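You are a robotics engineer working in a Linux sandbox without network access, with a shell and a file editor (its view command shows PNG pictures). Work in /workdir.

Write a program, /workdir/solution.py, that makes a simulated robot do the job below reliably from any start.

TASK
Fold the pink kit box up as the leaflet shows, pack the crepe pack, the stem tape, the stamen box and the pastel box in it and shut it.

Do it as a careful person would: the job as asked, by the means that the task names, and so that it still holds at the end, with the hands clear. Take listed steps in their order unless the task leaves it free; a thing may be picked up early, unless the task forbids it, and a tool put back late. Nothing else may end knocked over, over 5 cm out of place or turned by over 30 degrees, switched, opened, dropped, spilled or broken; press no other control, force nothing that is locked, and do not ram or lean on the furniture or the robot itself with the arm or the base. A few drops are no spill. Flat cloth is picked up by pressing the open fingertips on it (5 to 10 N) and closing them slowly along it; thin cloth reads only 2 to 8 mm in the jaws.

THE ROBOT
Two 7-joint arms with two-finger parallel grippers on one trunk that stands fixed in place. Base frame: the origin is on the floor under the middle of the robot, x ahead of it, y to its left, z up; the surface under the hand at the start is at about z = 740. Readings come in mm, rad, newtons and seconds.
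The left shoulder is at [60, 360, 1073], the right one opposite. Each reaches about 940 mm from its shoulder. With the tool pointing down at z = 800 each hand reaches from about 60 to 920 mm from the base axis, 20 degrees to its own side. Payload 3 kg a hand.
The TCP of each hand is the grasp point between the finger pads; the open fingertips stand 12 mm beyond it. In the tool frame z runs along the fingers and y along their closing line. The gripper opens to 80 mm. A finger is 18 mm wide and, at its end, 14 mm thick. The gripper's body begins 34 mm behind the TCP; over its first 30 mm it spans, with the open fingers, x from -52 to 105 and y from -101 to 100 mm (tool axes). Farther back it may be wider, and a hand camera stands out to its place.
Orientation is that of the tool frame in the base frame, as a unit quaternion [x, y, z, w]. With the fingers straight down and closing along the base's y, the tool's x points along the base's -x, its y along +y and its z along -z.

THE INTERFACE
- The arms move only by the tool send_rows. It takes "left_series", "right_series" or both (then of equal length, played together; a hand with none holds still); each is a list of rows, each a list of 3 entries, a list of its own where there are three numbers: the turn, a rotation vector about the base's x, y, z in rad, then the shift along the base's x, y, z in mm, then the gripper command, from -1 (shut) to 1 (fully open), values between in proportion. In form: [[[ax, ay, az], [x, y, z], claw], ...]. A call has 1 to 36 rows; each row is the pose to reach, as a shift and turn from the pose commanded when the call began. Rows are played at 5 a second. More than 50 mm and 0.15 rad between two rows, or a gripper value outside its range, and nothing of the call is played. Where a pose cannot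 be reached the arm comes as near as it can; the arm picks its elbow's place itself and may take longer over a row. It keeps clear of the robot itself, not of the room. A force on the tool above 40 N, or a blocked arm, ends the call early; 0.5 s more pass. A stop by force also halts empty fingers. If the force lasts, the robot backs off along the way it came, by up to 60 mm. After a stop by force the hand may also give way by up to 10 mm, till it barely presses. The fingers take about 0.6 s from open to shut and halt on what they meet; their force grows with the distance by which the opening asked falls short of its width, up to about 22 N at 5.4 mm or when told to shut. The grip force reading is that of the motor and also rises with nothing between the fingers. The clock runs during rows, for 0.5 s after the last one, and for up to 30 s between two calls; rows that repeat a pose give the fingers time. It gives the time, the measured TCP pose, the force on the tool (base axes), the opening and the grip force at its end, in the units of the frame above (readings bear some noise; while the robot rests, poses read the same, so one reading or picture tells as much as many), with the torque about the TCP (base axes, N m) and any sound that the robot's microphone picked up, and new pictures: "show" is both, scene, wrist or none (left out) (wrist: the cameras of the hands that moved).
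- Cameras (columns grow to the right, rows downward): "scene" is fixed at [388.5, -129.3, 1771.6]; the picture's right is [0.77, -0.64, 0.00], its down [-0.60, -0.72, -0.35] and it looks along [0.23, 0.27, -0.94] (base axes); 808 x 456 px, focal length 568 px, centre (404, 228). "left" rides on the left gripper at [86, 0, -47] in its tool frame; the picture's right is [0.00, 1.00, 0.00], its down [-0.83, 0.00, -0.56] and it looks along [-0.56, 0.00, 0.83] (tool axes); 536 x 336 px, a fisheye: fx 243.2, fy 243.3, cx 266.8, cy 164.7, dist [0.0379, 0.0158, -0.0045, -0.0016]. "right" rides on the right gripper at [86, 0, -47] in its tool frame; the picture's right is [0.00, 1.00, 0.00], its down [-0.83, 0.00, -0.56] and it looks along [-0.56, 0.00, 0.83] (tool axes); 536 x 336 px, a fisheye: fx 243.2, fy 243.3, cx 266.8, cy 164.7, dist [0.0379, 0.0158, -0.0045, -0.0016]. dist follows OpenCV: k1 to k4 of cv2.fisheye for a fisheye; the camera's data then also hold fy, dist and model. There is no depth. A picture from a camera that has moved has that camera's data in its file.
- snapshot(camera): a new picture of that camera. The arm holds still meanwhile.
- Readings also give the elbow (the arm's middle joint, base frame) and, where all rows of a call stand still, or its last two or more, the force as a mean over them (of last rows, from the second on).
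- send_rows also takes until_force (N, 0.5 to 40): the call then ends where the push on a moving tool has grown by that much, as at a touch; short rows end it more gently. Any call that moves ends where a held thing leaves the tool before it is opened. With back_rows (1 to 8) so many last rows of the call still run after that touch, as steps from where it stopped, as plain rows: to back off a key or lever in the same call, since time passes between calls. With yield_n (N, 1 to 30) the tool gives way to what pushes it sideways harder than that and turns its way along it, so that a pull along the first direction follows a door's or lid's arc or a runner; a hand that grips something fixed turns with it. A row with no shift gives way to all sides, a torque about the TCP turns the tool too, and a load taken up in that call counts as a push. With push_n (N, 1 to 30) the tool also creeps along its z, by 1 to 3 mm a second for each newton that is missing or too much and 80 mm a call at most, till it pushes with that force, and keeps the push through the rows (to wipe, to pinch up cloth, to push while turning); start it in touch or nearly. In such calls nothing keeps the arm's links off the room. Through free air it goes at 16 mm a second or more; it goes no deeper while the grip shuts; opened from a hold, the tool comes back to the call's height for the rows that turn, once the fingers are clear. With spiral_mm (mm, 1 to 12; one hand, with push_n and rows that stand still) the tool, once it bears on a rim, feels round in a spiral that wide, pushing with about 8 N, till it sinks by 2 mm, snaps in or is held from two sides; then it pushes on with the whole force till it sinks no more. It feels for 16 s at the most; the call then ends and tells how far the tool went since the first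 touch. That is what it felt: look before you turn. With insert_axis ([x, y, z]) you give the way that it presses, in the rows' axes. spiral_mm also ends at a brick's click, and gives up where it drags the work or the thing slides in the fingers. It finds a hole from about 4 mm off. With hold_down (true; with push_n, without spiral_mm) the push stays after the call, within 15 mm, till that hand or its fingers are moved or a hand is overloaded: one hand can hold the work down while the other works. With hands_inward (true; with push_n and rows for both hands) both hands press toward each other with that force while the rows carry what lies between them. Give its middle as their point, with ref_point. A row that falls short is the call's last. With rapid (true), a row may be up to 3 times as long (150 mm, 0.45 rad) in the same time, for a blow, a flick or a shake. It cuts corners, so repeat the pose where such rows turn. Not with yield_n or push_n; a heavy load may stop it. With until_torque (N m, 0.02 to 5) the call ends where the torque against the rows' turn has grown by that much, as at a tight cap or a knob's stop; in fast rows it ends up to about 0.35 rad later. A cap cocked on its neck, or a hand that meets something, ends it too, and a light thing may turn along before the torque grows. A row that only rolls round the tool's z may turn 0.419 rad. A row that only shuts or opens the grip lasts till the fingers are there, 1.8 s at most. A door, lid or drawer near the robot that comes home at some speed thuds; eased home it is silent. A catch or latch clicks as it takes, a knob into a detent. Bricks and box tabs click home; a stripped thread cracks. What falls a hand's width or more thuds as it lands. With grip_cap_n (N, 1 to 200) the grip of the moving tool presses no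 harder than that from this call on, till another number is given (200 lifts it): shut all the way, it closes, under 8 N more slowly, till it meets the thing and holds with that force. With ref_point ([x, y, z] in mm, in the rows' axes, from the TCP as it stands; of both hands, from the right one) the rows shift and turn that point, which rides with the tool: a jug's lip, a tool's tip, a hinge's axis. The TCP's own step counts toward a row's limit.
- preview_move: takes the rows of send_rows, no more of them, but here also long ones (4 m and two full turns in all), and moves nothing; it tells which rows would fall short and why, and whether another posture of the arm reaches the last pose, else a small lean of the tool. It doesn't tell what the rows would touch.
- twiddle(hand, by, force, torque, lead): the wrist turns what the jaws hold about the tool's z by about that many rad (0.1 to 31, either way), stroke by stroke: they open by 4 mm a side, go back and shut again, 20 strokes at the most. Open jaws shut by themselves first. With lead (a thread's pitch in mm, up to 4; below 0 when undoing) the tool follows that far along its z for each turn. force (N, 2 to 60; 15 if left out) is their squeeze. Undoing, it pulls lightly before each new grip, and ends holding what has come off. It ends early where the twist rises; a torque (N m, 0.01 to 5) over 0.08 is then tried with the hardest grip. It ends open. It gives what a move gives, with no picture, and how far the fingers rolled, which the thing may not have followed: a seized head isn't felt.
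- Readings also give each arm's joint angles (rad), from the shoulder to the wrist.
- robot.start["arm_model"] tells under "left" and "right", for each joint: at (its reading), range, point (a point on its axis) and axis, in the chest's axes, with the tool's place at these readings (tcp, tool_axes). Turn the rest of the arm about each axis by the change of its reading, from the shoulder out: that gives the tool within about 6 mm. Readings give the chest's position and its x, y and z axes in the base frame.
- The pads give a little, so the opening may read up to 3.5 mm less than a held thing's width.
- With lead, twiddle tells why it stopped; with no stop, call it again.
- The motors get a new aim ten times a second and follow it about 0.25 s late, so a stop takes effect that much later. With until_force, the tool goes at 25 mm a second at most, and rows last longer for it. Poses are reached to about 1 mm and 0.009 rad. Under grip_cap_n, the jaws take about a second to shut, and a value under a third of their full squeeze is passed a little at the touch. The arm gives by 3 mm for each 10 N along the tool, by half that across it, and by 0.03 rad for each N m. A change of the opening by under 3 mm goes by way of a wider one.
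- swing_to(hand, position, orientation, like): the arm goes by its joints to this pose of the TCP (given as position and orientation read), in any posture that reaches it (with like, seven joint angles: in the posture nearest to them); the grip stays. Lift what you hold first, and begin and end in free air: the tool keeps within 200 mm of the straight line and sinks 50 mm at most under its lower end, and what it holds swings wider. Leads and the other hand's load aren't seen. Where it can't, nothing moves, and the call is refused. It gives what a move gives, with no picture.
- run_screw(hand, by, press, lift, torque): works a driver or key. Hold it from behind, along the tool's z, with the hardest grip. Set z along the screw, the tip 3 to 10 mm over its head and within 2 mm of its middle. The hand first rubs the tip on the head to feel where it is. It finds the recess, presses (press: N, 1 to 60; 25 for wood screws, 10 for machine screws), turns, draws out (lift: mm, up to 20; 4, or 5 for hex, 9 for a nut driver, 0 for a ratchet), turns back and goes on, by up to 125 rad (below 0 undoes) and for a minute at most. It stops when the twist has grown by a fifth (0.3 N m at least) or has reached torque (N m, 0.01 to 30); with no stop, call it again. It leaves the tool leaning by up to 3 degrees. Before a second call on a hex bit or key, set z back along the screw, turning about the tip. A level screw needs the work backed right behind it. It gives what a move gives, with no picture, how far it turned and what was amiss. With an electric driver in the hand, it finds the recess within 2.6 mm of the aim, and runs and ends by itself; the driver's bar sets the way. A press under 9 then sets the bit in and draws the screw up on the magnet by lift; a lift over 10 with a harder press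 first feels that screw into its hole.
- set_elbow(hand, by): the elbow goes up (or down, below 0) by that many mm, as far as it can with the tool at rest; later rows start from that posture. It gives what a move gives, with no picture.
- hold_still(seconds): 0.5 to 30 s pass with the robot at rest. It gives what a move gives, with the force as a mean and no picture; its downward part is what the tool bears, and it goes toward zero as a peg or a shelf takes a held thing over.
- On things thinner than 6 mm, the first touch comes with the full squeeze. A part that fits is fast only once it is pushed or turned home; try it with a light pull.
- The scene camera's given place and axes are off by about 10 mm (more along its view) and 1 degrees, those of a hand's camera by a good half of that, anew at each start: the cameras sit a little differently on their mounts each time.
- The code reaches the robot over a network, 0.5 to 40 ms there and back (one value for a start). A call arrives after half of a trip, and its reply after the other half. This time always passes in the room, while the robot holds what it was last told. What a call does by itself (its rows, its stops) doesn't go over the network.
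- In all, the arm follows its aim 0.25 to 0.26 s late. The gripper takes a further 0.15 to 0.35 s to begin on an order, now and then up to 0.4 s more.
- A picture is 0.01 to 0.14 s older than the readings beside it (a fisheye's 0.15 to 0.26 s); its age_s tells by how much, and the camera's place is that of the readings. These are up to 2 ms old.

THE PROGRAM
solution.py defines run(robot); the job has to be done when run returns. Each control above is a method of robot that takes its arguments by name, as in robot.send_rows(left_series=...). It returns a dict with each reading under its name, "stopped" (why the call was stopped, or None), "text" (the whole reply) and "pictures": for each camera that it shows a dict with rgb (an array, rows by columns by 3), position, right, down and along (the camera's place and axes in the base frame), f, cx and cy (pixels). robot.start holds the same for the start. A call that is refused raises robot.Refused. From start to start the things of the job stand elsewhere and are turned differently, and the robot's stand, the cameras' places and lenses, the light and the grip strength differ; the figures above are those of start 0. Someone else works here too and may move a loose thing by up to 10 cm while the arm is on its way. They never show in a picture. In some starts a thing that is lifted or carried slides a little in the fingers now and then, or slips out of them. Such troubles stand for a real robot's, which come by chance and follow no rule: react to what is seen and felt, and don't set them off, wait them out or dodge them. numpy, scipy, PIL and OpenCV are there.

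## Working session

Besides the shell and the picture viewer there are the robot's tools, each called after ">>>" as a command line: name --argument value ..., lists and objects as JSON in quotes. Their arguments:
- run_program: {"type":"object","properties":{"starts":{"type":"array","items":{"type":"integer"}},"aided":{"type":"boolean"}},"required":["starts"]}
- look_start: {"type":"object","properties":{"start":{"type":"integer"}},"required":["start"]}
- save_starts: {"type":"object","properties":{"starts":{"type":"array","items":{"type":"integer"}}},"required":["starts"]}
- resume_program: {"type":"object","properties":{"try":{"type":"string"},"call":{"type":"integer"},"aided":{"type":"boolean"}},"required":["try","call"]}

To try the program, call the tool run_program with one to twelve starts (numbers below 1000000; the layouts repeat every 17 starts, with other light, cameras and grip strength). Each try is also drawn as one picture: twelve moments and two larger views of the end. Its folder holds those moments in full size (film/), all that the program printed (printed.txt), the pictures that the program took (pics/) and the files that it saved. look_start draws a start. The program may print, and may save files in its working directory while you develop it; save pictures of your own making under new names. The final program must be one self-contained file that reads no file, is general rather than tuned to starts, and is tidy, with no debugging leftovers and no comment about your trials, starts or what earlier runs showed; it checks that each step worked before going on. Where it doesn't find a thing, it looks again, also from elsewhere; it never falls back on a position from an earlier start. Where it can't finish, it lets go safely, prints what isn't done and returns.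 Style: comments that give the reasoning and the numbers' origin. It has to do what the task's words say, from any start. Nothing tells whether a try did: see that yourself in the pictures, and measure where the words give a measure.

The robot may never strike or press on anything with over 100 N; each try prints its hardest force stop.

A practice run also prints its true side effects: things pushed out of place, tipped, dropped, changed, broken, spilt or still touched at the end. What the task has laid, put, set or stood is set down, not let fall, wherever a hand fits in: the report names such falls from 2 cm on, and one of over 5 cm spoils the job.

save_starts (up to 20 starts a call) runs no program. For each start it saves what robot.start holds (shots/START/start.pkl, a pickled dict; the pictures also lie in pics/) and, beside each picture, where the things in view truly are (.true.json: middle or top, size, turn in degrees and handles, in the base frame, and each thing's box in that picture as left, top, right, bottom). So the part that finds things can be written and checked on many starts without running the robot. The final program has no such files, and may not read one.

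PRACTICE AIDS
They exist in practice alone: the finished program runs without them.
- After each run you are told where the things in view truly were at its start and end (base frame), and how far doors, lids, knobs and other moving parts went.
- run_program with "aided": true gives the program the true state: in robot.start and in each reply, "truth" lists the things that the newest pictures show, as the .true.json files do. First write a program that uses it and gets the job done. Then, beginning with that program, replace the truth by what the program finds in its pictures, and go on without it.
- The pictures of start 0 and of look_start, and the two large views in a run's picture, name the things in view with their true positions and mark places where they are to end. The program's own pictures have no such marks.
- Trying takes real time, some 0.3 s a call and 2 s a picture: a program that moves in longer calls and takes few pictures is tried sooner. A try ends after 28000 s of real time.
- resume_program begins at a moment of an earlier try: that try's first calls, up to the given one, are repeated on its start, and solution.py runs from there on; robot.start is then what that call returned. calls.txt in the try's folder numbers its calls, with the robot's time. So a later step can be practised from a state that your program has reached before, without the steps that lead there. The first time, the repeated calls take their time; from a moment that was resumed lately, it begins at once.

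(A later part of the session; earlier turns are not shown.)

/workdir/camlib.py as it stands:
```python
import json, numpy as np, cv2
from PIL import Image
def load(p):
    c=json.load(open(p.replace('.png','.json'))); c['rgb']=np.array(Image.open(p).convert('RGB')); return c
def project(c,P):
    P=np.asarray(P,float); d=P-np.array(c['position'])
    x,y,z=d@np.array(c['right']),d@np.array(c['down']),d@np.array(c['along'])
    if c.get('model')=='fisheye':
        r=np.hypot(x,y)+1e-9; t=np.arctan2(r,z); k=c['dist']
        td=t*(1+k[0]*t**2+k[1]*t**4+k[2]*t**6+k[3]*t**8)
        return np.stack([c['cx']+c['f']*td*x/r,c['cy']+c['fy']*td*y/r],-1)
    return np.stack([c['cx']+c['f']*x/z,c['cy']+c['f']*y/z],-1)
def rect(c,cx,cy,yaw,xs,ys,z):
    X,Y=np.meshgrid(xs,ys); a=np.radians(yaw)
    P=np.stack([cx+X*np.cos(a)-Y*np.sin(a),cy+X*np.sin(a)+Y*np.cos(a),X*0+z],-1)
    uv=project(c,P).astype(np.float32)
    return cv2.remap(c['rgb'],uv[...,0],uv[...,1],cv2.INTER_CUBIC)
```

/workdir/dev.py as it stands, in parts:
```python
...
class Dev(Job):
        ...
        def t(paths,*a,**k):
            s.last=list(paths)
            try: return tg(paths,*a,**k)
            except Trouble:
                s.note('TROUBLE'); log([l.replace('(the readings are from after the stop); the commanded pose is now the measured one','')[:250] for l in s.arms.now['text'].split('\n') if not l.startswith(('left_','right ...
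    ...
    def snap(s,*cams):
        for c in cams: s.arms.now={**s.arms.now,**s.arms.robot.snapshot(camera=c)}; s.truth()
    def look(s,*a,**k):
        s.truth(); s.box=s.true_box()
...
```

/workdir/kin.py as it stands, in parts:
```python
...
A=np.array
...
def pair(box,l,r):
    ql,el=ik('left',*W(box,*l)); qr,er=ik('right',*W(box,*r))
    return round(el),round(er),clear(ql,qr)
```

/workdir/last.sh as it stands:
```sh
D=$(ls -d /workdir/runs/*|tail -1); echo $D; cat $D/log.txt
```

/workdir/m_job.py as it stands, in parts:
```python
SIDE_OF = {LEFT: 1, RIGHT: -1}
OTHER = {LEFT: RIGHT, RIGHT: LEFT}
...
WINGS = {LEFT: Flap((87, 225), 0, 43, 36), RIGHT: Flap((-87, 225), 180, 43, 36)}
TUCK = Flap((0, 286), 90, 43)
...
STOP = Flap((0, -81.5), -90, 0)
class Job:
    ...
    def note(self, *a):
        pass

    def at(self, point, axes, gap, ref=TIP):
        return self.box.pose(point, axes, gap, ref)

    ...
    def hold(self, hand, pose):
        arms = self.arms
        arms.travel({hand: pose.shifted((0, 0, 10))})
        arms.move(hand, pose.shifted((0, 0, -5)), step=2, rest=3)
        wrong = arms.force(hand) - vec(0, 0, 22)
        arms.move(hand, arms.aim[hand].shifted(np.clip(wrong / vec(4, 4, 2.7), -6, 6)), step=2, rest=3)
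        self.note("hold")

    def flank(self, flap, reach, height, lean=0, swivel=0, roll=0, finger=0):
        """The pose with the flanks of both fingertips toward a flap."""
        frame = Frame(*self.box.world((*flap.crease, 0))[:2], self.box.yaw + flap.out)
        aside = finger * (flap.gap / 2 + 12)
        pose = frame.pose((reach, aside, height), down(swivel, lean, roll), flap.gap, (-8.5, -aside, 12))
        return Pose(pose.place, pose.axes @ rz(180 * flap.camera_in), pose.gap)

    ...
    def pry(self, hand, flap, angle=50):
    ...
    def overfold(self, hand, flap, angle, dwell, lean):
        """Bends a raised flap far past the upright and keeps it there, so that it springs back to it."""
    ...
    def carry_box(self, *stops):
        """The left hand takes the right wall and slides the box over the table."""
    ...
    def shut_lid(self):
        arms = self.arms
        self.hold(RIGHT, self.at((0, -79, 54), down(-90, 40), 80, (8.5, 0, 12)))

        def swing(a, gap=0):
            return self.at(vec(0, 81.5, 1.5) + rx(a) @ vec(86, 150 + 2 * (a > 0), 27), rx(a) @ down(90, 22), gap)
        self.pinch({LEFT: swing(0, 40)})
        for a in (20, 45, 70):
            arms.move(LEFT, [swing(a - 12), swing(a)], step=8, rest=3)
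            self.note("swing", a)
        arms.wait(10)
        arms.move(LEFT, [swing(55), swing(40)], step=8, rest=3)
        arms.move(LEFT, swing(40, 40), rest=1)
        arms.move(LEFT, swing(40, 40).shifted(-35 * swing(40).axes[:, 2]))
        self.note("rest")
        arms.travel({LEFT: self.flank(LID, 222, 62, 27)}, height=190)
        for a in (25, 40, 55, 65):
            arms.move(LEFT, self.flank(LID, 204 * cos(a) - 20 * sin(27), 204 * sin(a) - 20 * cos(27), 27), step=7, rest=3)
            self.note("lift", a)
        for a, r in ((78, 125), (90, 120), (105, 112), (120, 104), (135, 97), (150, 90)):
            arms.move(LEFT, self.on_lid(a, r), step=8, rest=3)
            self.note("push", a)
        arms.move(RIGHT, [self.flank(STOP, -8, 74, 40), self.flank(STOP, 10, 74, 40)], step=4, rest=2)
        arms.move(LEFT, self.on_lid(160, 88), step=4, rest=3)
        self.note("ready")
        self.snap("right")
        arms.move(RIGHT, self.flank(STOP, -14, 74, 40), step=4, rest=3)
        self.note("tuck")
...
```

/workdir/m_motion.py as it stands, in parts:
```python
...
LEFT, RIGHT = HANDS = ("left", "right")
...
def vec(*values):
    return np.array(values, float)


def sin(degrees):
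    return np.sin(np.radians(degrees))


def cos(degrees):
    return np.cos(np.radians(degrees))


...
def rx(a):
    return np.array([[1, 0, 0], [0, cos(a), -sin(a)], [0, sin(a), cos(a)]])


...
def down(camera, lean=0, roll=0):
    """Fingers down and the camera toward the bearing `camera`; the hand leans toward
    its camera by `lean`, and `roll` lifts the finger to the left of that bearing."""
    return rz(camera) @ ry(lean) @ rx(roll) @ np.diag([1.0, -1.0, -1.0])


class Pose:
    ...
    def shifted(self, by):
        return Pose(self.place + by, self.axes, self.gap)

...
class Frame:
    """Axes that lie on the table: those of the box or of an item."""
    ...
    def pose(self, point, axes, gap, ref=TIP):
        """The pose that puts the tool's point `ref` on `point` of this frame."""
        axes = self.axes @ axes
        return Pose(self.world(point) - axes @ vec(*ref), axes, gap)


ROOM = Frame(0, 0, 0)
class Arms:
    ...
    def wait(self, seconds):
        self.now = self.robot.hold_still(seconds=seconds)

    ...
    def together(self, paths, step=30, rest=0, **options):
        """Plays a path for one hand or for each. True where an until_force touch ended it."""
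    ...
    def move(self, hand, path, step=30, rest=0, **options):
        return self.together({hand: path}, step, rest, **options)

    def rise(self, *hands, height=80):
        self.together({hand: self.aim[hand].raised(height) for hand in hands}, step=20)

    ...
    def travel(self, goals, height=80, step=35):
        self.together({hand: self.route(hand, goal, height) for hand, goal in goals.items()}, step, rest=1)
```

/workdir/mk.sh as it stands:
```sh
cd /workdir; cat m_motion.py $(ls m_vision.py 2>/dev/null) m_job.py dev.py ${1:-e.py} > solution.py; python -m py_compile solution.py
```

```bash
cd /workdir; grep -n snapshot runs/032_start2/calls.txt | tail -14 | tr '\n' ' '; python - <<'E'
s=open('m_job.py').read()
s=s.replace("swing(0, 40)","swing(0, 76)").replace("swing(40, 40)","swing(40, 76)")
open('m_job.py','w').write(s)
E
cat > e.py <<'E'
@guarded
def run(robot):
    j=Dev(robot); a=j.arms; j.quiet=('down','hold','up','lift')
    j.shut_lid(); j.snap('left','right','scene')
E
sh mk.sh
```

```text
238:238 633.5 s snapshot 239:239 633.5 s snapshot 240:240 633.5 s snapshot 267:267 702.4 s snapshot 270:270 707.5 s snapshot 280:280 745.2 s snapshot 281:281 745.2 s snapshot 283:283 765.8 s snapshot 284:284 765.8 s snapshot 286:286 786.4 s snapshot 287:287 786.4 s snapshot 288:288 786.5 s snapshot 289:289 786.5 s snapshot 290:290 786.5 s snapshot 
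```

>>> resume_program --try "032_start2" --call 240 --aided true

```text
start 2: the program ran to its end; ended at 714 s after 33 calls; force stops 1, the hardest at 40 N; side effects: kit box lid is still touched; picture: runs/033_start2/film.png
truly, at the start (base frame, mm): pink kit box middle [605.0, 191.0, 741.0], turned 32.0 degrees; crepe pack middle [509.0, -184.0, 748.0], turned 84.0 degrees; pink kit box inside top [605.0, 192.0, 743.0], turned 32.0 degrees; stem tape middle [750.0, -182.0, 748.0], turned 102.0 degrees; stamen box middle [574.0, -74.0, 748.0], turned 16.0 degrees; pastel box middle [734.0, -47.0, 748.0], turned 77.0 degrees; pink kit box left back ear middle [450.0, 218.0, 741.0], turned to 0.0 degrees (shut 90.0, open 0.0); pink kit box left side middle [506.0, 128.0, 741.0], turned to 0.0 degrees (shut 90.0, open 0.0); pink kit box back wall middle [548.0, 281.0, 741.0], turned to -0.0 degrees (shut 90.0, open 0.0); pink kit box left lid wing middle [402.0, 313.0, 741.0], turned to 0.0 degrees (shut 90.0, open 0.0); pink kit box lid middle [494.0, 368.0, 741.0], turned to 0.0 degrees (shut 90.0, open 0.0); pink kit box left front ear middle [564.0, 37.0, 741.0], turned to -0.0 degrees (shut 90.0, open 0.0); pink kit box front wall middle [663.0, 100.0, 741.0], turned to -0.0 degrees (shut 90.0, open 0.0); pink kit box right back ear middle [647.0, 344.0, 741.0], turned to 0.0 degrees (shut 90.0, open 0.0); pink kit box right side middle [704.0, 253.0, 741.0], turned to 0.0 degrees (shut 90.0, open 0.0); pink kit box wall top middle [678.0, 76.0, 741.0], turned to -0.0 degrees (shut 90.0, open 0.0)
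truly, at the end (base frame, mm): pink kit box middle [473.0, 170.0, 741.0], turned 12.0 degrees; crepe pack middle [509.0, -184.0, 748.0], turned 84.0 degrees; pink kit box inside top [473.0, 172.0, 743.0], turned 12.0 degrees; stem tape middle [750.0, -182.0, 748.0], turned 102.0 degrees; stamen box middle [574.0, -74.0, 748.0], turned 16.0 degrees; pastel box middle [734.0, -47.0, 748.0], turned 77.0 degrees; pink kit box lid middle [472.0, 175.0, 793.0], turned to 89.0 degrees (shut 90.0, open 0.0); pink kit box wall top middle [490.0, 93.0, 792.0], turned to 91.8 degrees (shut 90.0, open 0.0); pink kit box front wall middle [490.0, 90.0, 767.0], turned to 89.4 degrees (shut 90.0, open 0.0); pink kit box back wall middle [456.0, 250.0, 767.0], turned to 90.5 degrees (shut 90.0, open 0.0); pink kit box lid flap middle [488.0, 100.0, 773.0], turned to 91.2 degrees (shut 90.0, open 0.0); pink kit box inner wall middle [489.0, 97.0, 767.0], turned to 87.4 degrees (shut 90.0, open 0.0); pink kit box left side middle [383.0, 151.0, 767.0], turned to 89.2 degrees (shut 90.0, open 0.0); pink kit box right side middle [563.0, 190.0, 767.0], turned to 89.2 degrees (shut 90.0, open 0.0); pink kit box left back ear middle [395.0, 233.0, 767.0], turned to 90.0 degrees (shut 90.0, open 0.0); pink kit box right back ear middle [519.0, 260.0, 767.0], turned to 90.0 degrees (shut 90.0, open 0.0)
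truly, parts that move: pink kit box left back ear turns from 90 (shut) to 0 (open) degrees: 0 at the start, 0 to 96.8 on the way, 90 at the end; pink kit box left side turns from 90 (shut) to 0 (open) degrees: 0 at the start, 0 to 89.4 on the way, 89.2 at the end; pink kit box back wall turns from 90 (shut) to 0 (open) degrees: -0 at the start, -0.4 to 90.7 on the way, 90.5 at the end; pink kit box left lid wing turns from 90 (shut) to 0 (open) degrees: 0 at the start, 0 to 101.9 on the way, 2.7 at the end; pink kit box lid turns from 90 (shut) to 0 (open) degrees: 0 at the start, -0.6 to 89.5 on the way, 89 at the end; pink kit box left front ear turns from 90 (shut) to 0 (open) degrees: -0 at the start, -0 to -0 on the way, -0 at the end; pink kit box front wall turns from 90 (shut) to 0 (open) degrees: -0 at the start, -0 to 90.5 on the way, 89.4 at the end; pink kit box right back ear turns from 90 (shut) to 0 (open) degrees: 0 at the start, 0 to 96.3 on the way, 90 at the end
```

```bash
cd /workdir; sh last.sh
```

```text
/workdir/runs/033_start2
pinch L [86.7,231.3,28.7] F [1.4,-0.2,1.0] g2 471 172 742 10 0 | fw=90 iw=90 lbe=86 llw=60 ls=89 rbe=82 rfe=90 rlw=90 rs=90 wt=89
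swing 20 L [85.8,215.7,79.4] F [0.7,0.7,-0.4] g2 471 172 745 10 3 | bw=9 iw=89 l=8 wt=90
swing 45 L [86.4,170.8,129.0] F [0.8,2.8,0.0] g2 471 172 745 10 3 | bw=33 l=11 rbe=84 rs=89
swing 70 L [86.9,108.8,154.8] F [0.5,2.1,0.0] g2 471 172 744 10 2 | bw=62 l=8 rbe=88 wt=91
rest L [86.1,171.1,153.9] F [0.6,0.3,1.1] g76 471 172 742 10 0 | fw=89 iw=88 lbe=87 rbe=83 rlw=62 l=0
push 78 L [0.7,127.7,170.4] F [0.1,0.4,-0.2] g50 471 172 743 10 1 | bw=71 fw=90 l=8
push 90 L [0.9,91.5,170.2] F [0.2,0.7,-0.1] g50 471 172 743 10 1 | bw=83
push 105 L [0.3,61.5,158.4] F [0.2,1.1,0.1] g50 471 172 744 10 2 | bw=90 l=13
push 120 L [0.3,38.9,140.9] F [0.3,0.6,1.1] g50 471 172 742 10 0 | fw=89 l=29
push 135 L [1.1,21.5,119.8] F [-0.1,1.3,5.5] g50 471 172 741 10 0 | llw=57 l=44 rlw=58 wt=92
push 150 L [1.4,11.4,97.7] F [0.3,-0.6,9.3] g50 471 172 741 10 0 | bw=91 lbe=97 llw=30 l=58 rbe=96 rlw=30 wt=91
ready L [1.1,6.5,82.7] F [1.5,-1.3,4.8] g50 474 171 741 12 0 | bw=90 iw=87 lbe=90 llw=16 l=69 rbe=90 rlw=16 wt=92
tuck R [-0.4,-76.1,67.0] F [0.3,-1.1,-0.8] g50 473 171 741 12 0 | llw=15 lf=105 rlw=15
in L [1.9,2.9,73.4] F [-2.4,5.2,9.9] g50 474 171 741 12 0 | lbe=91 llw=5 l=77 lf=113
push 176 L [1.3,-0.4,58.3] F [1.8,0.5,4.9] g50 474 170 741 12 0 | lbe=90 l=90 lf=91
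TROUBLE L [0.8,0.2,58.8] F [0.4,1.8,2.6] g49 473 170 741 12 0 | l=89
['stopped in row 3 (left hand): the force on the tool passed its limit at 40 N '] [-0.4,0.4,0.8,2.6,1.1,0.1,-2.1] [-0.5,1.0,1.0,2.2,-0.4,0.2,-1.1]
^^^^^^^^^^^^^^^^^^^^^^^^^^^
  File "solution.py", line 447, in t
    try: return tg(paths,*a,**k)
                ~~^^^^^^^^^^^^^^
  File "solution.py", line 160, in together
    raise Trouble(stopped or "a pose is out of the arm's reach")
<run_path>.Trouble: stopped in row 3 (left hand): the force on the tool passed its limit at 40 N (the readings are from after the stop); the commanded pose is now the measured one
```

```bash
cd /workdir; ls runs/032_start2/pics runs/033_start2/pics | grep png | tr '\n' ' '; python - <<'E'
from camlib import *
import glob
fs=sorted(glob.glob('runs/032_start2/pics/1[78]*_*t.png'))
ims=[]
for f in fs[1:5]:
    c=load(f); xs=np.arange(-150,150,1/2.5); ys=np.arange(340,100,-1/2.5)
    im=rect(c,639.5,200,95,xs,ys,743)
    for y in range(100,341,20): cv2.line(im,(0,int((340-y)*2.5)),(12,int((340-y)*2.5)),(255,255,0))
    ims.append(im); print(f)
Image.fromarray(np.vstack([np.hstack(ims[:2]),np.hstack(ims[2:4])])).save('v/a.png')
E
```

```text
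211_left.png 219_left.png 221_left.png 222_right.png 242_left.png 243_right.png 270_left.png 272_left.png 273_right.png 292_left.png 293_right.png 294_scene.png 322_right.png 326_right.png 337_left.png 338_right.png 340_left.png 341_right.png 344_left.png 345_right.png 346_left.png 347_right.png 348_scene.png 295_scene.png 323_right.png 327_right.png Traceback (most recent call last):
  File "<stdin>", line 10, in <module>
    return _nx.concatenate(arrs, 1, dtype=dtype, casting=casting)
           ~~~~~~~~~~~~~~~^^^^^^^^^^^^^^^^^^^^^^^^^^^^^^^^^^^^^^^
ValueError: need at least one array to concatenate
```

View /workdir/v/a.png

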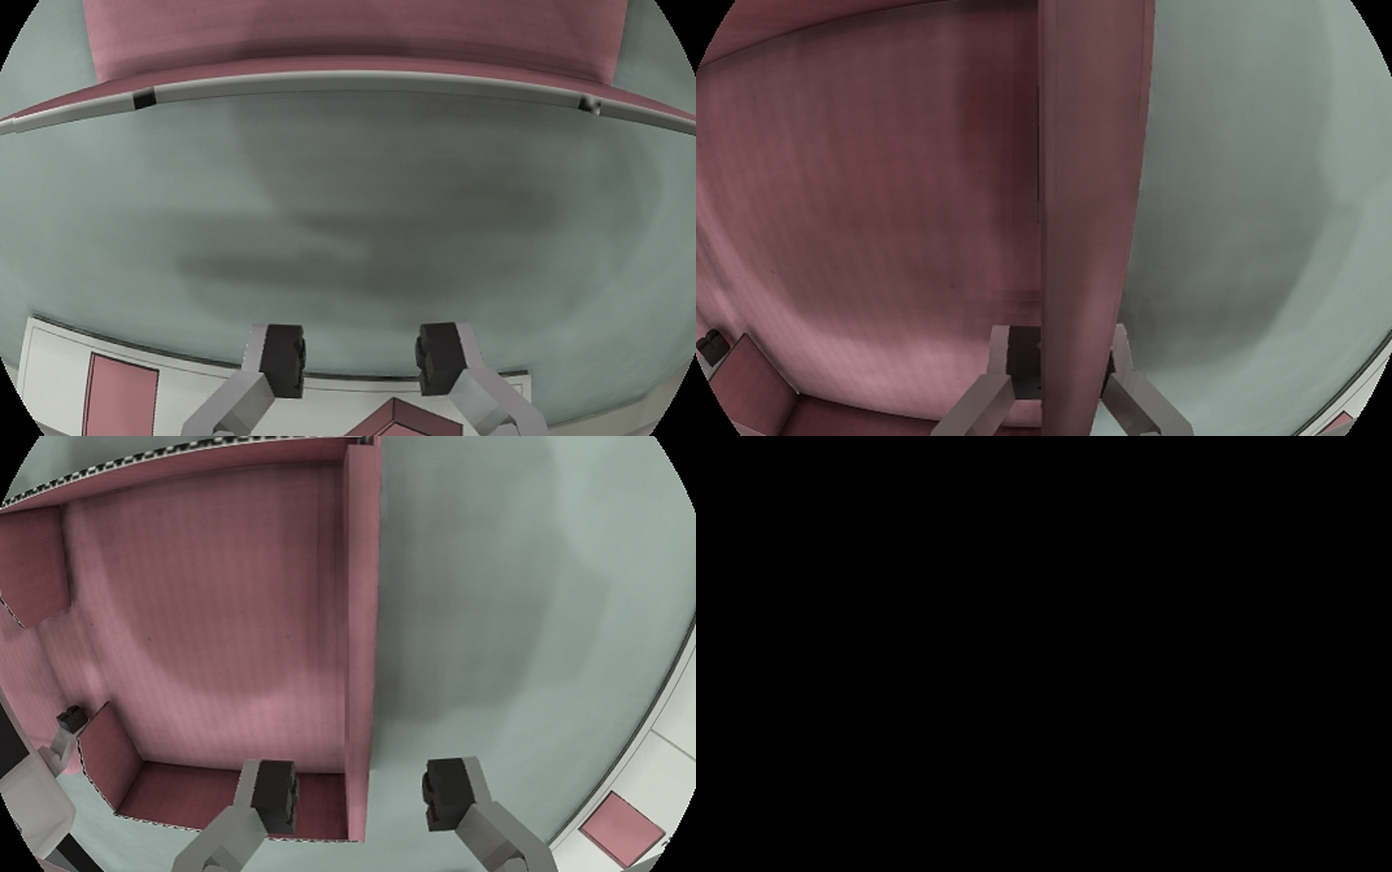

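```bash
cd /workdir; python - <<'E'
from camlib import *
ims=[]
for f in ['221_left','222_right']:
    c=load('runs/032_start2/pics/%s.png'%f); xs=np.arange(-160,160,1/2); ys=np.arange(340,70,-1/2)
    im=rect(c,639.5,200,95,xs,ys,743)
    for y in range(80,341,20): cv2.line(im,(0,int((340-y)*2)),(12,int((340-y)*2)),(255,255,0))
    ims.append(im)
Image.fromarray(np.hstack(ims)).save('v/a.png')
E
```

```text
(no output)
```

View /workdir/v/a.png

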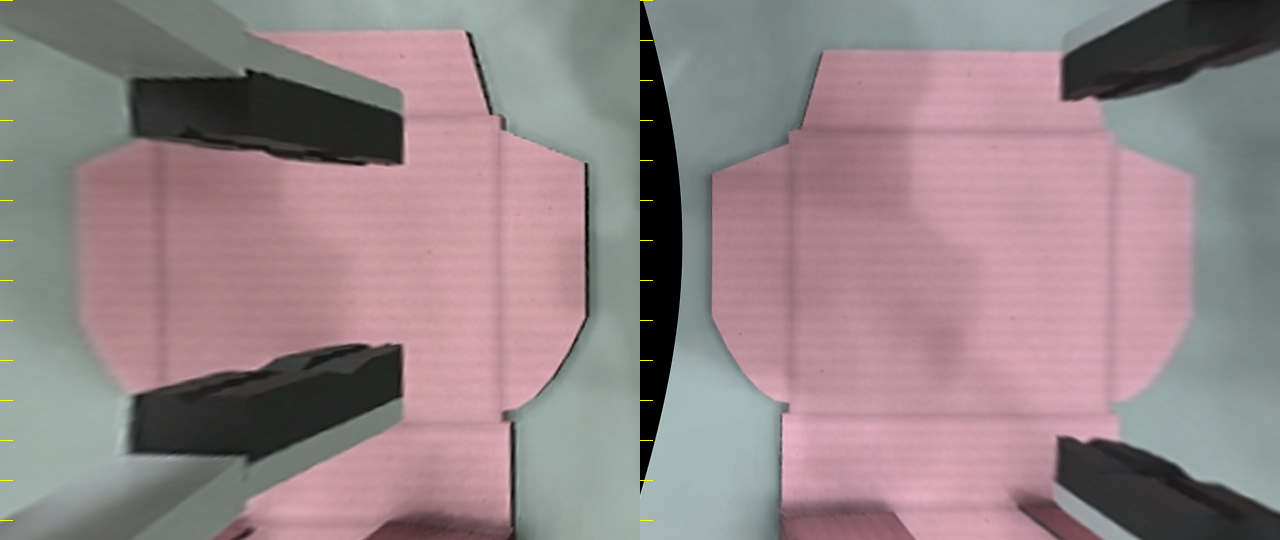

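```bash
cd /workdir
cat > k1.py <<'E'
from kin import *
def astride(side,a,reach,lean,s=110,depth=28,inner=40,cam=1):
    r=np.radians(a); es=A([0,np.cos(r),np.sin(r)]); n=A([0,np.sin(r),-np.cos(r)])
    p=A([0,81.5,52.5])+s*es
    pi=p+A([side*inner,0,0])+n*4; po=p+A([side*reach,0,0])-n*depth
    u=po-pi; g=np.linalg.norm(u); u/=g
    z=-A([0,np.sin(np.radians(lean)),np.cos(np.radians(lean))]); z-=u*(u@z); z/=np.linalg.norm(z)
    y=u*side*cam; return (pi+po)/2,np.c_[np.cross(y,z),y,z]
for box in [(470,170,10),(520,120,30),(540,100,50),(560,100,75),(600,100,95)]:
  for sl in (1,-1):
    for ll,lr in ((35,35),(50,15),(55,0),(20,20)):
      print(box,sl,ll,lr,[pair(box,astride(sl,a,re,ll),astride(-sl,a,re,lr)) for a,re in ((125,112),(150,85))])
E
python k1.py | grep -v " -1 " | tr -d "'"; python k1.py | grep " -1 " | head -4| tr -d "'"
```

```text
(470, 170, 10) 1 35 35 [(0, 128, (43, hand, hand)), (0, 0, (30, hand, hand))]
(470, 170, 10) 1 50 15 [(0, 100, (29, hand, hand)), (0, 220, (70, hand, hand))]
(470, 170, 10) 1 55 0 [(0, 47, (31, hand, hand)), (0, 236, (77, fing, fing))]
(470, 170, 10) 1 20 20 [(0, 110, (32, hand, hand)), (0, 218, (72, hand, box))]
(520, 120, 30) 1 35 35 [(0, 98, (33, hand, hand)), (0, 215, (69, fing, fing))]
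(520, 120, 30) 1 50 15 [(0, 20, (22, hand, hand)), (0, 205, (66, hand, hand))]
(520, 120, 30) 1 55 0 [(0, 0, (35, hand, hand)), (0, 0, (41, fing, fing))]
(520, 120, 30) 1 20 20 [(0, 46, (13, hand, hand)), (0, 208, (72, fing, fing))]
(540, 100, 50) 1 35 35 [(0, 78, (27, hand, hand)), (0, 235, (73, fing, fing))]
(540, 100, 50) 1 50 15 [(0, 0, (24, hand, hand)), (0, 0, (40, hand, hand))]
(540, 100, 50) 1 55 0 [(0, 0, (35, hand, hand)), (0, 0, (41, fing, fing))]
(540, 100, 50) 1 20 20 [(0, 0, (5, hand, hand)), (0, 229, (72, hand, box))]
(560, 100, 75) 1 35 35 [(0, 61, (22, hand, hand)), (0, 311, (69, hand, box))]
(560, 100, 75) 1 50 15 [(0, 0, (23, hand, hand)), (0, 0, (40, hand, hand))]
(560, 100, 75) 1 55 0 [(0, 0, (35, hand, hand)), (0, 0, (41, fing, fing))]
(560, 100, 75) 1 20 20 [(0, 0, (5, hand, hand)), (0, 0, (29, hand, hand))]
(600, 100, 95) 1 35 35 [(0, 0, (13, hand, hand)), (0, 0, (30, hand, hand))]
(600, 100, 95) 1 50 15 [(96, 0, (64, hand, hand)), (189, 0, (110, hand, fing))]
(600, 100, 95) 1 55 0 [(145, 0, (99, hand, fing)), (236, 0, (142, hand, fing))]
(600, 100, 95) 1 20 20 [(0, 0, (5, hand, hand)), (0, 0, (29, hand, hand))]
(470, 170, 10) -1 35 35 [(0, 70, (-46, wrist, plate)), (172, 105, (39, hand, cam))]
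(470, 170, 10) -1 50 15 [(0, 25, (19, hand, hand)), (11, 49, (28, fing, fing))]
(470, 170, 10) -1 55 0 [(0, 41, (31, hand, hand)), (9, 68, (46, fing, fing))]
(470, 170, 10) -1 20 20 [(0, 31, (-9, hand, hand)), (0, 86, (16, hand, hand))]
```

```bash
cd /workdir; sed -i '/^for box/,$d' k1.py; cat >> k1.py <<'E'
for box in [(470,170,10),(520,120,30),(540,100,50),(600,100,95)]:
    for ll,lr,cl,cr in ((35,35,1,-1),(45,20,1,-1),(35,15,1,-1),(35,35,-1,-1)):
      print(box,ll,lr,cl,cr,[pair(box,astride(1,a,re,ll,cam=cl),astride(-1,a,re,lr,cam=cr)) for a,re in ((125,112),(150,85))])
E
python k1.py | tr -d "'"
```

```text
(470, 170, 10) 35 35 1 -1 [(0, 0, (13, hand, hand)), (0, 0, (30, hand, hand))]
(470, 170, 10) 45 20 1 -1 [(0, 0, (18, hand, hand)), (0, 0, (36, hand, hand))]
(470, 170, 10) 35 15 1 -1 [(0, 0, (12, hand, hand)), (0, 0, (34, hand, hand))]
(470, 170, 10) 35 35 -1 -1 [(0, 0, (13, hand, hand)), (0, 0, (30, hand, hand))]
(520, 120, 30) 35 35 1 -1 [(0, 0, (13, hand, hand)), (0, 0, (30, hand, hand))]
(520, 120, 30) 45 20 1 -1 [(0, 0, (18, hand, hand)), (0, 0, (36, hand, hand))]
(520, 120, 30) 35 15 1 -1 [(0, 0, (12, hand, hand)), (0, 0, (34, hand, hand))]
(520, 120, 30) 35 35 -1 -1 [(0, 0, (13, hand, hand)), (252, 0, (75, box, hand))]
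(540, 100, 50) 35 35 1 -1 [(0, 0, (13, hand, hand)), (0, 0, (30, hand, hand))]
(540, 100, 50) 45 20 1 -1 [(0, 0, (18, hand, hand)), (0, 0, (36, hand, hand))]
(540, 100, 50) 35 15 1 -1 [(0, 0, (12, hand, hand)), (0, 0, (34, hand, hand))]
(540, 100, 50) 35 35 -1 -1 [(255, 0, (56, box, hand)), (246, 0, (74, box, hand))]
(600, 100, 95) 35 35 1 -1 [(0, 157, (31, wrist, wrist)), (0, 244, (74, hand, box))]
(600, 100, 95) 45 20 1 -1 [(49, 0, (35, hand, hand)), (0, 78, (46, fing, fing))]
(600, 100, 95) 35 15 1 -1 [(0, 0, (12, hand, hand)), (0, 44, (39, hand, hand))]
(600, 100, 95) 35 35 -1 -1 [(272, 157, (30, wrist, wrist)), (283, 244, (102, fing, fing))]
```

```bash
cd /workdir; python - <<'E'
s=open('m_job.py').read()
a=s.index("        for a, r in ((78, 125)")
s=s[:a]+'''        for a, r in ((78, 125), (90, 120)):
            arms.move(LEFT, self.on_lid(a, r), step=8, rest=3)
            self.note("push", a)
        arms.move(LEFT, [self.astride(LEFT, 100, 120, -4), self.astride(LEFT, 110, 116), self.astride(LEFT, 122, 116)], step=8, rest=3)
        self.note("astride")
        arms.rise(RIGHT, height=90)
        self.note("free")
        ready = self.astride(RIGHT, 118, 116)
        arms.travel({RIGHT: self.at((-190, -60, 130), down(-90, 0), 70)})
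        arms.move(RIGHT, [ready.shifted(-70 * ready.axes[:, 2] - 90 * self.box.axes[:, 0]), ready.shifted(-45 * ready.axes[:, 2]), ready], step=15, rest=3)
        self.note("astride")
        self.snap("left", "right")
        for a, reach in ((122, 100), (122, 85), (130, 85), (140, 85), (152, 85), (152, 105)):
            arms.together({hand: self.astride(hand, a, reach) for hand in HANDS}, step=4, rest=3)
            self.note("wings", a, reach)
        arms.move(RIGHT, arms.aim[RIGHT].shifted(-45 * arms.aim[RIGHT].axes[:, 2]))
        arms.move(LEFT, [self.astride(LEFT, 152, 105, -4), self.on_lid(152, 90)], step=8, rest=3)
        self.note("mid")
        arms.travel({RIGHT: self.at((-190, -100, 150), down(-90, 10), 50)}, height=150)
        arms.move(RIGHT, self.flank(STOP, 30, 74, 40), step=20, rest=2)
        arms.move(LEFT, self.on_lid(160, 88), step=4, rest=3)
        self.note("ready")
        self.snap("right")
        for r in (5, -3, -9):
            arms.move(RIGHT, self.flank(STOP, r, 74, 40), step=4, rest=3)
            self.note("tuck")
        for a in (163, 166, 169):
            arms.move(LEFT, self.on_lid(a, 90), step=2, rest=3)
            self.note("in")
        self.snap("right")
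        arms.move(RIGHT, self.flank(STOP, 50, 80, 40), step=8)
        for a, r in ((175, 90), (180, 90)):
            arms.move(LEFT, self.on_lid(a, r), step=2, rest=3)
            self.note("push", a)
        arms.wait(15)
        for a, r in ((177, 90), (170, 90), (150, 90), (120, 90)):
            arms.move(LEFT, self.on_lid(a, r), step=4, rest=3)
            self.note("ease", a)
        for _ in range(3):
            arms.wait(20); self.snap("left", "right")
            self.note("later")

    def astride(self, hand, angle, reach, depth=28):
        """One fingertip on the lid, the other `depth` below it and `reach` from its middle."""
        side = SIDE_OF[hand]
        on_lid, on_wing = (vec(0, 81.5, 52.5) + rx(angle) @ vec(side * x, 110, d) for x, d in ((50, -4), (reach, depth)))
        gap = np.linalg.norm(on_wing - on_lid)
        y = (on_wing - on_lid) / gap
        x = np.cross(y, -vec(0, sin(35), cos(35)))
        x /= np.linalg.norm(x)
        return self.at((on_lid + on_wing) / 2, np.c_[x, y, np.cross(x, y)], gap)
'''
open('m_job.py','w').write(s)
E
sed -i "s/j.quiet=(/j.quiet=('swing','pinch',/" e.py; sh mk.sh
```

```text
(no output)
```

>>> resume_program --try "032_start2" --call 240 --aided true

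```text
start 2: the program ran to its end; ended at 702 s after 24 calls; force stops 0; side effects: kit box lid is still touched; picture: runs/034_start2/film.png
truly, at the start (base frame, mm): pink kit box middle [605.0, 191.0, 741.0], turned 32.0 degrees; crepe pack middle [509.0, -184.0, 748.0], turned 84.0 degrees; pink kit box inside top [605.0, 192.0, 743.0], turned 32.0 degrees; stem tape middle [750.0, -182.0, 748.0], turned 102.0 degrees; stamen box middle [574.0, -74.0, 748.0], turned 16.0 degrees; pastel box middle [734.0, -47.0, 748.0], turned 77.0 degrees; pink kit box left back ear middle [450.0, 218.0, 741.0], turned to 0.0 degrees (shut 90.0, open 0.0); pink kit box left side middle [506.0, 128.0, 741.0], turned to 0.0 degrees (shut 90.0, open 0.0); pink kit box back wall middle [548.0, 281.0, 741.0], turned to -0.0 degrees (shut 90.0, open 0.0); pink kit box left lid wing middle [402.0, 313.0, 741.0], turned to 0.0 degrees (shut 90.0, open 0.0); pink kit box lid middle [494.0, 368.0, 741.0], turned to 0.0 degrees (shut 90.0, open 0.0); pink kit box left front ear middle [564.0, 37.0, 741.0], turned to -0.0 degrees (shut 90.0, open 0.0); pink kit box front wall middle [663.0, 100.0, 741.0], turned to -0.0 degrees (shut 90.0, open 0.0); pink kit box right back ear middle [647.0, 344.0, 741.0], turned to 0.0 degrees (shut 90.0, open 0.0); pink kit box right side middle [704.0, 253.0, 741.0], turned to 0.0 degrees (shut 90.0, open 0.0); pink kit box wall top middle [678.0, 76.0, 741.0], turned to -0.0 degrees (shut 90.0, open 0.0)
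truly, at the end (base frame, mm): pink kit box middle [454.0, 48.0, 741.0], turned -13.0 degrees; crepe pack middle [509.0, -184.0, 748.0], turned 84.0 degrees; pink kit box inside top [454.0, 50.0, 743.0], turned -13.0 degrees; stem tape middle [750.0, -182.0, 748.0], turned 102.0 degrees; stamen box middle [574.0, -74.0, 748.0], turned 16.0 degrees; pastel box middle [734.0, -47.0, 748.0], turned 77.0 degrees; pink kit box right lid wing middle [575.0, 151.0, 863.0], turned to 62.0 degrees (shut 90.0, open 0.0); pink kit box lid middle [484.0, 186.0, 854.0], turned to 12.9 degrees (shut 90.0, open 0.0); pink kit box lid flap middle [487.0, 197.0, 934.0], turned to 83.8 degrees (shut 90.0, open 0.0); pink kit box left lid wing middle [387.0, 193.0, 863.0], turned to 59.5 degrees (shut 90.0, open 0.0); pink kit box right back ear middle [533.0, 112.0, 767.0], turned to 87.0 degrees (shut 90.0, open 0.0); pink kit box back wall middle [475.0, 142.0, 762.0], turned to 54.3 degrees (shut 90.0, open 0.0); pink kit box left back ear middle [409.0, 140.0, 767.0], turned to 87.0 degrees (shut 90.0, open 0.0); pink kit box left side middle [364.0, 68.0, 767.0], turned to 89.4 degrees (shut 90.0, open 0.0); pink kit box right side middle [543.0, 28.0, 767.0], turned to 89.4 degrees (shut 90.0, open 0.0); pink kit box wall top middle [436.0, -28.0, 792.0], turned to 91.4 degrees (shut 90.0, open 0.0)
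truly, parts that move: pink kit box left back ear turns from 90 (shut) to 0 (open) degrees: 0 at the start, 0 to 90 on the way, 87 at the end; pink kit box left side turns from 90 (shut) to 0 (open) degrees: 0 at the start, 0 to 89.4 on the way, 89.4 at the end; pink kit box back wall turns from 90 (shut) to 0 (open) degrees: -0 at the start, -0.4 to 90.5 on the way, 54.3 at the end; pink kit box left lid wing turns from 90 (shut) to 0 (open) degrees: 0 at the start, 0 to 59.6 on the way, 59.5 at the end; pink kit box lid turns from 90 (shut) to 0 (open) degrees: 0 at the start, -0.6 to 30.2 on the way, 12.9 at the end; pink kit box left front ear turns from 90 (shut) to 0 (open) degrees: -0 at the start, -0 to -0 on the way, -0 at the end; pink kit box front wall turns from 90 (shut) to 0 (open) degrees: -0 at the start, -0 to -0 on the way, -0 at the end; pink kit box right back ear turns from 90 (shut) to 0 (open) degrees: 0 at the start, 0 to 90 on the way, 87 at the end
```

```bash
cd /workdir; sh last.sh
```

```text
/workdir/runs/034_start2
rest L [86.4,170.8,153.5] F [-0.6,0.5,-0.6] g76 471 172 742 10 0 | bw=26 iw=88 lbe=87 llw=60 ls=89 lf=84 rbe=83 rlw=62 rs=89
push 78 L [0.5,127.2,170.4] F [-0.1,0.6,-0.3] g49 471 172 744 10 2 | bw=71 lbe=88 l=8 rbe=88
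push 90 L [0.8,91.9,169.9] F [0.0,0.7,-0.0] g49 471 172 743 10 1 | bw=83 lbe=89 rbe=89
astride L [82.7,12.7,140.3] F [-0.3,1.4,-0.2] g74 472 172 744 10 2 | bw=90 lbe=90 l=30 rbe=90
free R [-1.3,-74.8,91.4] F [0.1,-0.2,0.1] g79 455 51 742 -13 0 | bw=55 lbe=87 l=13 rbe=87
TROUBLE R [-198.3,20.2,180.5] F [-1.2,0.0,-0.4] g74 454 48 741 -13 0 | bw=54
['right hand out of reach, approached as far as the arm can: row 8 (row 8: the arm would meet the other arm; short by 9.0 mm and 0.052 rad)'] [-0.5,0.4,0.6,2.2,0.4,1.0,-1.9] [0.6,0.4,0.7,2.0,-0.7,1.2,-0.2]
olution.py", line 171, in move
    return self.together({hand: path}, step, rest, **options)
           ~~~~~~~~~~~~~^^^^^^^^^^^^^^^^^^^^^^^^^^^^^^^^^^^^^
  File "solution.py", line 476, in t
    try: return tg(paths,*a,**k)
                ~~^^^^^^^^^^^^^^
  File "solution.py", line 160, in together
    raise Trouble(stopped or "a pose is out of the arm's reach")
<run_path>.Trouble: a pose is out of the arm's reach
```

```bash
cd /workdir; python - <<'E'
s=open('m_job.py').read()
a=s.index("        arms.rise(RIGHT, height=90)"); b=s.index("        arms.move(LEFT, self.on_lid(160, 88)")
s=s[:a]+'''        for a, reach in ((122, 100), (122, 85), (130, 85), (140, 85), (152, 85), (152, 105)):
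            arms.move(LEFT, self.astride(LEFT, a, reach), step=4, rest=3)
            self.note("wings", a, reach)
        arms.move(LEFT, [self.astride(LEFT, 152, 105, -4), self.on_lid(152, 90)], step=8, rest=3)
        self.note("mid")
        arms.move(RIGHT, [self.flank(STOP, -8, 74, 40), self.flank(STOP, 10, 74, 40)], step=4, rest=2)
'''+s[b:]
open('m_job.py','w').write(s)
E
cp e.py e_shut.py
cat > e.py <<'E'
@guarded
def run(robot):
    j=Dev(robot); a=j.arms; j.quiet=('push','pinch','down','hold','up','lift','swing','top','carried')
    a.travel({RIGHT:ROOM.pose((420,0,90),down(270),60)})
    j.carry_box(Frame(640,200,95)); j.snap('left'); j.look()
    for h,s in SIDE_OF.items():
        a.travel({h:j.flank(WINGS[h],50,80),OTHER[h]:j.at((-52*s,220,80),down(90+90*s,5),80)}); j.snap('left','right'); j.look()
        j.hold(OTHER[h],j.at((-52*s,220,3),down(90+90*s,5),80))
        j.pry(h,WINGS[h]); j.overfold(h,WINGS[h],100 if s>0 else 158,15,20)
    a.rise(*HANDS)
    a.travel({RIGHT:ROOM.pose((420,-100,90),down(270),60)}); j.look()
    j.carry_box(Frame(540,230,55),Frame(470,170,10)); j.snap('left'); j.look()
    a.travel({LEFT:j.flank(TUCK,50,80),RIGHT:j.at((0,165,80),down(-90,10),80)}); j.snap('left','right'); j.look()
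    j.hold(RIGHT,j.at((0,165,3),down(-90,10),80))
    j.pry(LEFT,TUCK); j.overfold(LEFT,TUCK,138,15,20); a.rise(*HANDS); j.snap('left','right','scene'); j.look()
    j.quiet=('pinch','down','hold','up','lift','swing')
    j.shut_lid(); j.snap('left','right','scene')
E
sh mk.sh
```

```text
(no output)
```

>>> resume_program --try "024_start2" --call 164 --aided true

```text
start 2: the program ran to its end; ended at 822 s after 133 calls; force stops 0; side effects: none; picture: runs/035_start2/film.png
truly, at the start (base frame, mm): pink kit box middle [605.0, 191.0, 741.0], turned 32.0 degrees; crepe pack middle [509.0, -184.0, 748.0], turned 84.0 degrees; pink kit box inside top [605.0, 192.0, 743.0], turned 32.0 degrees; stem tape middle [750.0, -182.0, 748.0], turned 102.0 degrees; stamen box middle [574.0, -74.0, 748.0], turned 16.0 degrees; pastel box middle [734.0, -47.0, 748.0], turned 77.0 degrees; pink kit box left back ear middle [450.0, 218.0, 741.0], turned to 0.0 degrees (shut 90.0, open 0.0); pink kit box left side middle [506.0, 128.0, 741.0], turned to 0.0 degrees (shut 90.0, open 0.0); pink kit box back wall middle [548.0, 281.0, 741.0], turned to -0.0 degrees (shut 90.0, open 0.0); pink kit box left lid wing middle [402.0, 313.0, 741.0], turned to 0.0 degrees (shut 90.0, open 0.0); pink kit box lid middle [494.0, 368.0, 741.0], turned to 0.0 degrees (shut 90.0, open 0.0); pink kit box left front ear middle [564.0, 37.0, 741.0], turned to -0.0 degrees (shut 90.0, open 0.0); pink kit box front wall middle [663.0, 100.0, 741.0], turned to -0.0 degrees (shut 90.0, open 0.0); pink kit box right back ear middle [647.0, 344.0, 741.0], turned to 0.0 degrees (shut 90.0, open 0.0); pink kit box right side middle [704.0, 253.0, 741.0], turned to 0.0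 degrees (shut 90.0, open 0.0); pink kit box wall top middle [678.0, 76.0, 741.0], turned to -0.0 degrees (shut 90.0, open 0.0)
truly, at the end (base frame, mm): pink kit box middle [473.0, 166.0, 742.0], turned 11.0 degrees; crepe pack middle [509.0, -184.0, 748.0], turned 84.0 degrees; stem tape middle [750.0, -182.0, 748.0], turned 102.0 degrees; stamen box middle [574.0, -74.0, 748.0], turned 16.0 degrees; pastel box middle [734.0, -47.0, 748.0], turned 77.0 degrees; pink kit box wall top middle [488.0, 89.0, 792.0], turned to 94.9 degrees (shut 90.0, open 0.0); pink kit box front wall middle [488.0, 85.0, 767.0], turned to 89.5 degrees (shut 90.0, open 0.0); pink kit box inner wall middle [487.0, 92.0, 767.0], turned to 84.2 degrees (shut 90.0, open 0.0); pink kit box lid middle [472.0, 171.0, 789.0], turned to 93.0 degrees (shut 90.0, open 0.0); pink kit box back wall middle [458.0, 246.0, 767.0], turned to 89.5 degrees (shut 90.0, open 0.0); pink kit box left lid wing middle [388.0, 153.0, 769.0], turned to 93.7 degrees (shut 90.0, open 0.0); pink kit box right lid wing middle [559.0, 185.0, 769.0], turned to 88.0 degrees (shut 90.0, open 0.0); pink kit box left side middle [383.0, 149.0, 767.0], turned to 89.8 degrees (shut 90.0, open 0.0); pink kit box right side middle [563.0, 183.0, 767.0], turned to 89.8 degrees (shut 90.0, open 0.0)
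truly, parts that move: pink kit box left back ear turns from 90 (shut) to 0 (open) degrees: 0 at the start, 0 to 90 on the way, 89.6 at the end; pink kit box left side turns from 90 (shut) to 0 (open) degrees: 0 at the start, 0 to 89.8 on the way, 89.8 at the end; pink kit box back wall turns from 90 (shut) to 0 (open) degrees: -0 at the start, -0.2 to 90.5 on the way, 89.5 at the end; pink kit box left lid wing turns from 90 (shut) to 0 (open) degrees: 0 at the start, 0 to 156.8 on the way, 93.7 at the end; pink kit box lid turns from 90 (shut) to 0 (open) degrees: 0 at the start, 0 to 93 on the way, 93 at the end; pink kit box left front ear turns from 90 (shut) to 0 (open) degrees: -0 at the start, -0 to 89.6 on the way, 89.6 at the end; pink kit box front wall turns from 90 (shut) to 0 (open) degrees: -0 at the start, -0 to 89.5 on the way, 89.5 at the end; pink kit box right back ear turns from 90 (shut) to 0 (open) degrees: 0 at the start, 0 to 90 on the way, 89.6 at the end
```

```bash
cd /workdir; sh last.sh
```

```text
/workdir/runs/035_start2
over L [92.0,224.4,32.2] F [3.6,0.3,1.1] g36 640 200 742 95 0 | fw=90 iw=95 lbe=86 llw=1 ls=89 rbe=82 rfe=90 rlw=97 rs=90 wt=84
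free L [143.9,224.8,37.1] F [0.1,0.2,-0.3] g36 640 200 742 95 0 | rlw=57
over R [-64.5,224.7,13.2] F [-1.7,-0.3,2.8] g36 640 202 742 95 0 | llw=156
free R [-143.8,225.8,35.1] F [-0.3,0.3,-0.1] g36 640 202 742 95 0 | iw=94 llw=94
over L [0.6,270.4,23.5] F [0.2,3.0,0.8] g50 471 171 742 10 0 | lf=137 wt=85
free L [0.6,342.2,36.4] F [0.3,-0.0,-0.1] g50 471 171 742 10 0 | lf=81
rest L [85.7,169.8,154.4] F [0.2,0.7,0.1] g76 470 171 742 10 0 | bw=25 iw=84 lbe=87 ls=90 l=1 rbe=84
push 78 L [0.1,126.9,170.8] F [-0.1,0.8,-0.2] g50 470 171 743 10 1 | bw=70 lbe=88 l=10 rbe=88
push 90 L [0.4,89.9,169.8] F [-0.2,0.5,-0.1] g50 470 171 743 10 1 | bw=83 lbe=89 rbe=89
astride L [83.4,13.4,141.0] F [-0.2,1.2,0.1] g74 471 171 744 10 2 | bw=90 lbe=90 l=30 rbe=90
wings 122 100 L [75.9,13.1,140.6] F [1.7,0.8,0.4] g60 471 171 743 10 1 | l=31 rlw=72
wings 122 85 L [69.6,13.9,141.6] F [4.6,1.3,0.4] g48 470 171 743 10 1 | l=33 rlw=100
wings 130 85 L [69.1,1.2,130.7] F [4.0,1.2,0.6] g48 470 171 743 10 1 | l=41 rlw=99
wings 140 85 L [69.9,-10.5,116.3] F [2.4,1.4,0.1] g47 470 171 743 10 1 | l=48 rlw=94
wings 152 85 L [69.1,-21.4,95.6] F [2.6,1.7,0.6] g47 470 171 743 10 1 | l=60 rlw=95
wings 152 105 L [78.2,-21.1,95.5] F [0.1,0.1,0.7] g64 470 171 742 10 0 | rlw=88
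mid L [0.3,9.7,93.6] F [0.7,0.5,1.3] g50 470 171 742 10 0 | l=61
ready L [0.3,6.3,81.6] F [0.0,-0.7,2.4] g51 472 169 741 11 0 | l=70
tuck R [0.3,-92.6,68.4] F [0.1,0.0,-0.0] g50 472 169 741 11 0 | wt=95
tuck R [0.8,-85.1,68.2] F [0.1,-0.7,-0.4] g50 472 169 742 11 0 | lf=88
tuck R [-0.2,-79.5,69.2] F [0.2,-1.2,-0.4] g50 472 169 741 11 0 | lf=97
in L [0.7,3.9,78.5] F [-0.2,2.9,4.1] g50 473 168 741 11 0 | l=73 lf=100
in L [0.7,2.8,74.5] F [-0.6,2.6,5.4] g50 473 168 741 11 0 | l=76
in L [1.1,2.0,71.4] F [-1.6,4.5,7.7] g50 473 168 741 11 0 | l=79
push 175 L [0.6,-1.2,59.7] F [-0.2,1.1,2.3] g51 473 166 741 11 0 | l=88 lf=92
push 180 L [0.8,-0.9,54.9] F [-1.8,-0.2,12.5] g51 473 166 741 11 0 | l=93 lf=87
ease 177 L [0.9,-0.5,56.0] F [-0.0,-0.1,-0.1] g50 473 166 742 11 0 |
ease 170 L [1.2,0.5,66.4] F [-0.0,-0.1,0.1] g50 473 166 742 11 0 |
ease 150 L [0.9,10.3,95.6] F [0.1,0.0,0.0] g50 473 166 742 11 0 |
ease 120 L [0.7,45.1,128.3] F [0.1,0.1,-0.1] g50 473 166 742 11 0 |
later L [0.7,45.1,128.3] F [0.0,-0.0,-0.0] g50 473 166 742 11 0 | taken
later L [0.7,45.1,128.3] F [0.0,0.0,-0.0] g50 473 166 742 11 0 | taken
later L [0.7,45.1,128.3] F [0.0,-0.0,0.0] g50 473 166 742 11 0 | taken
```

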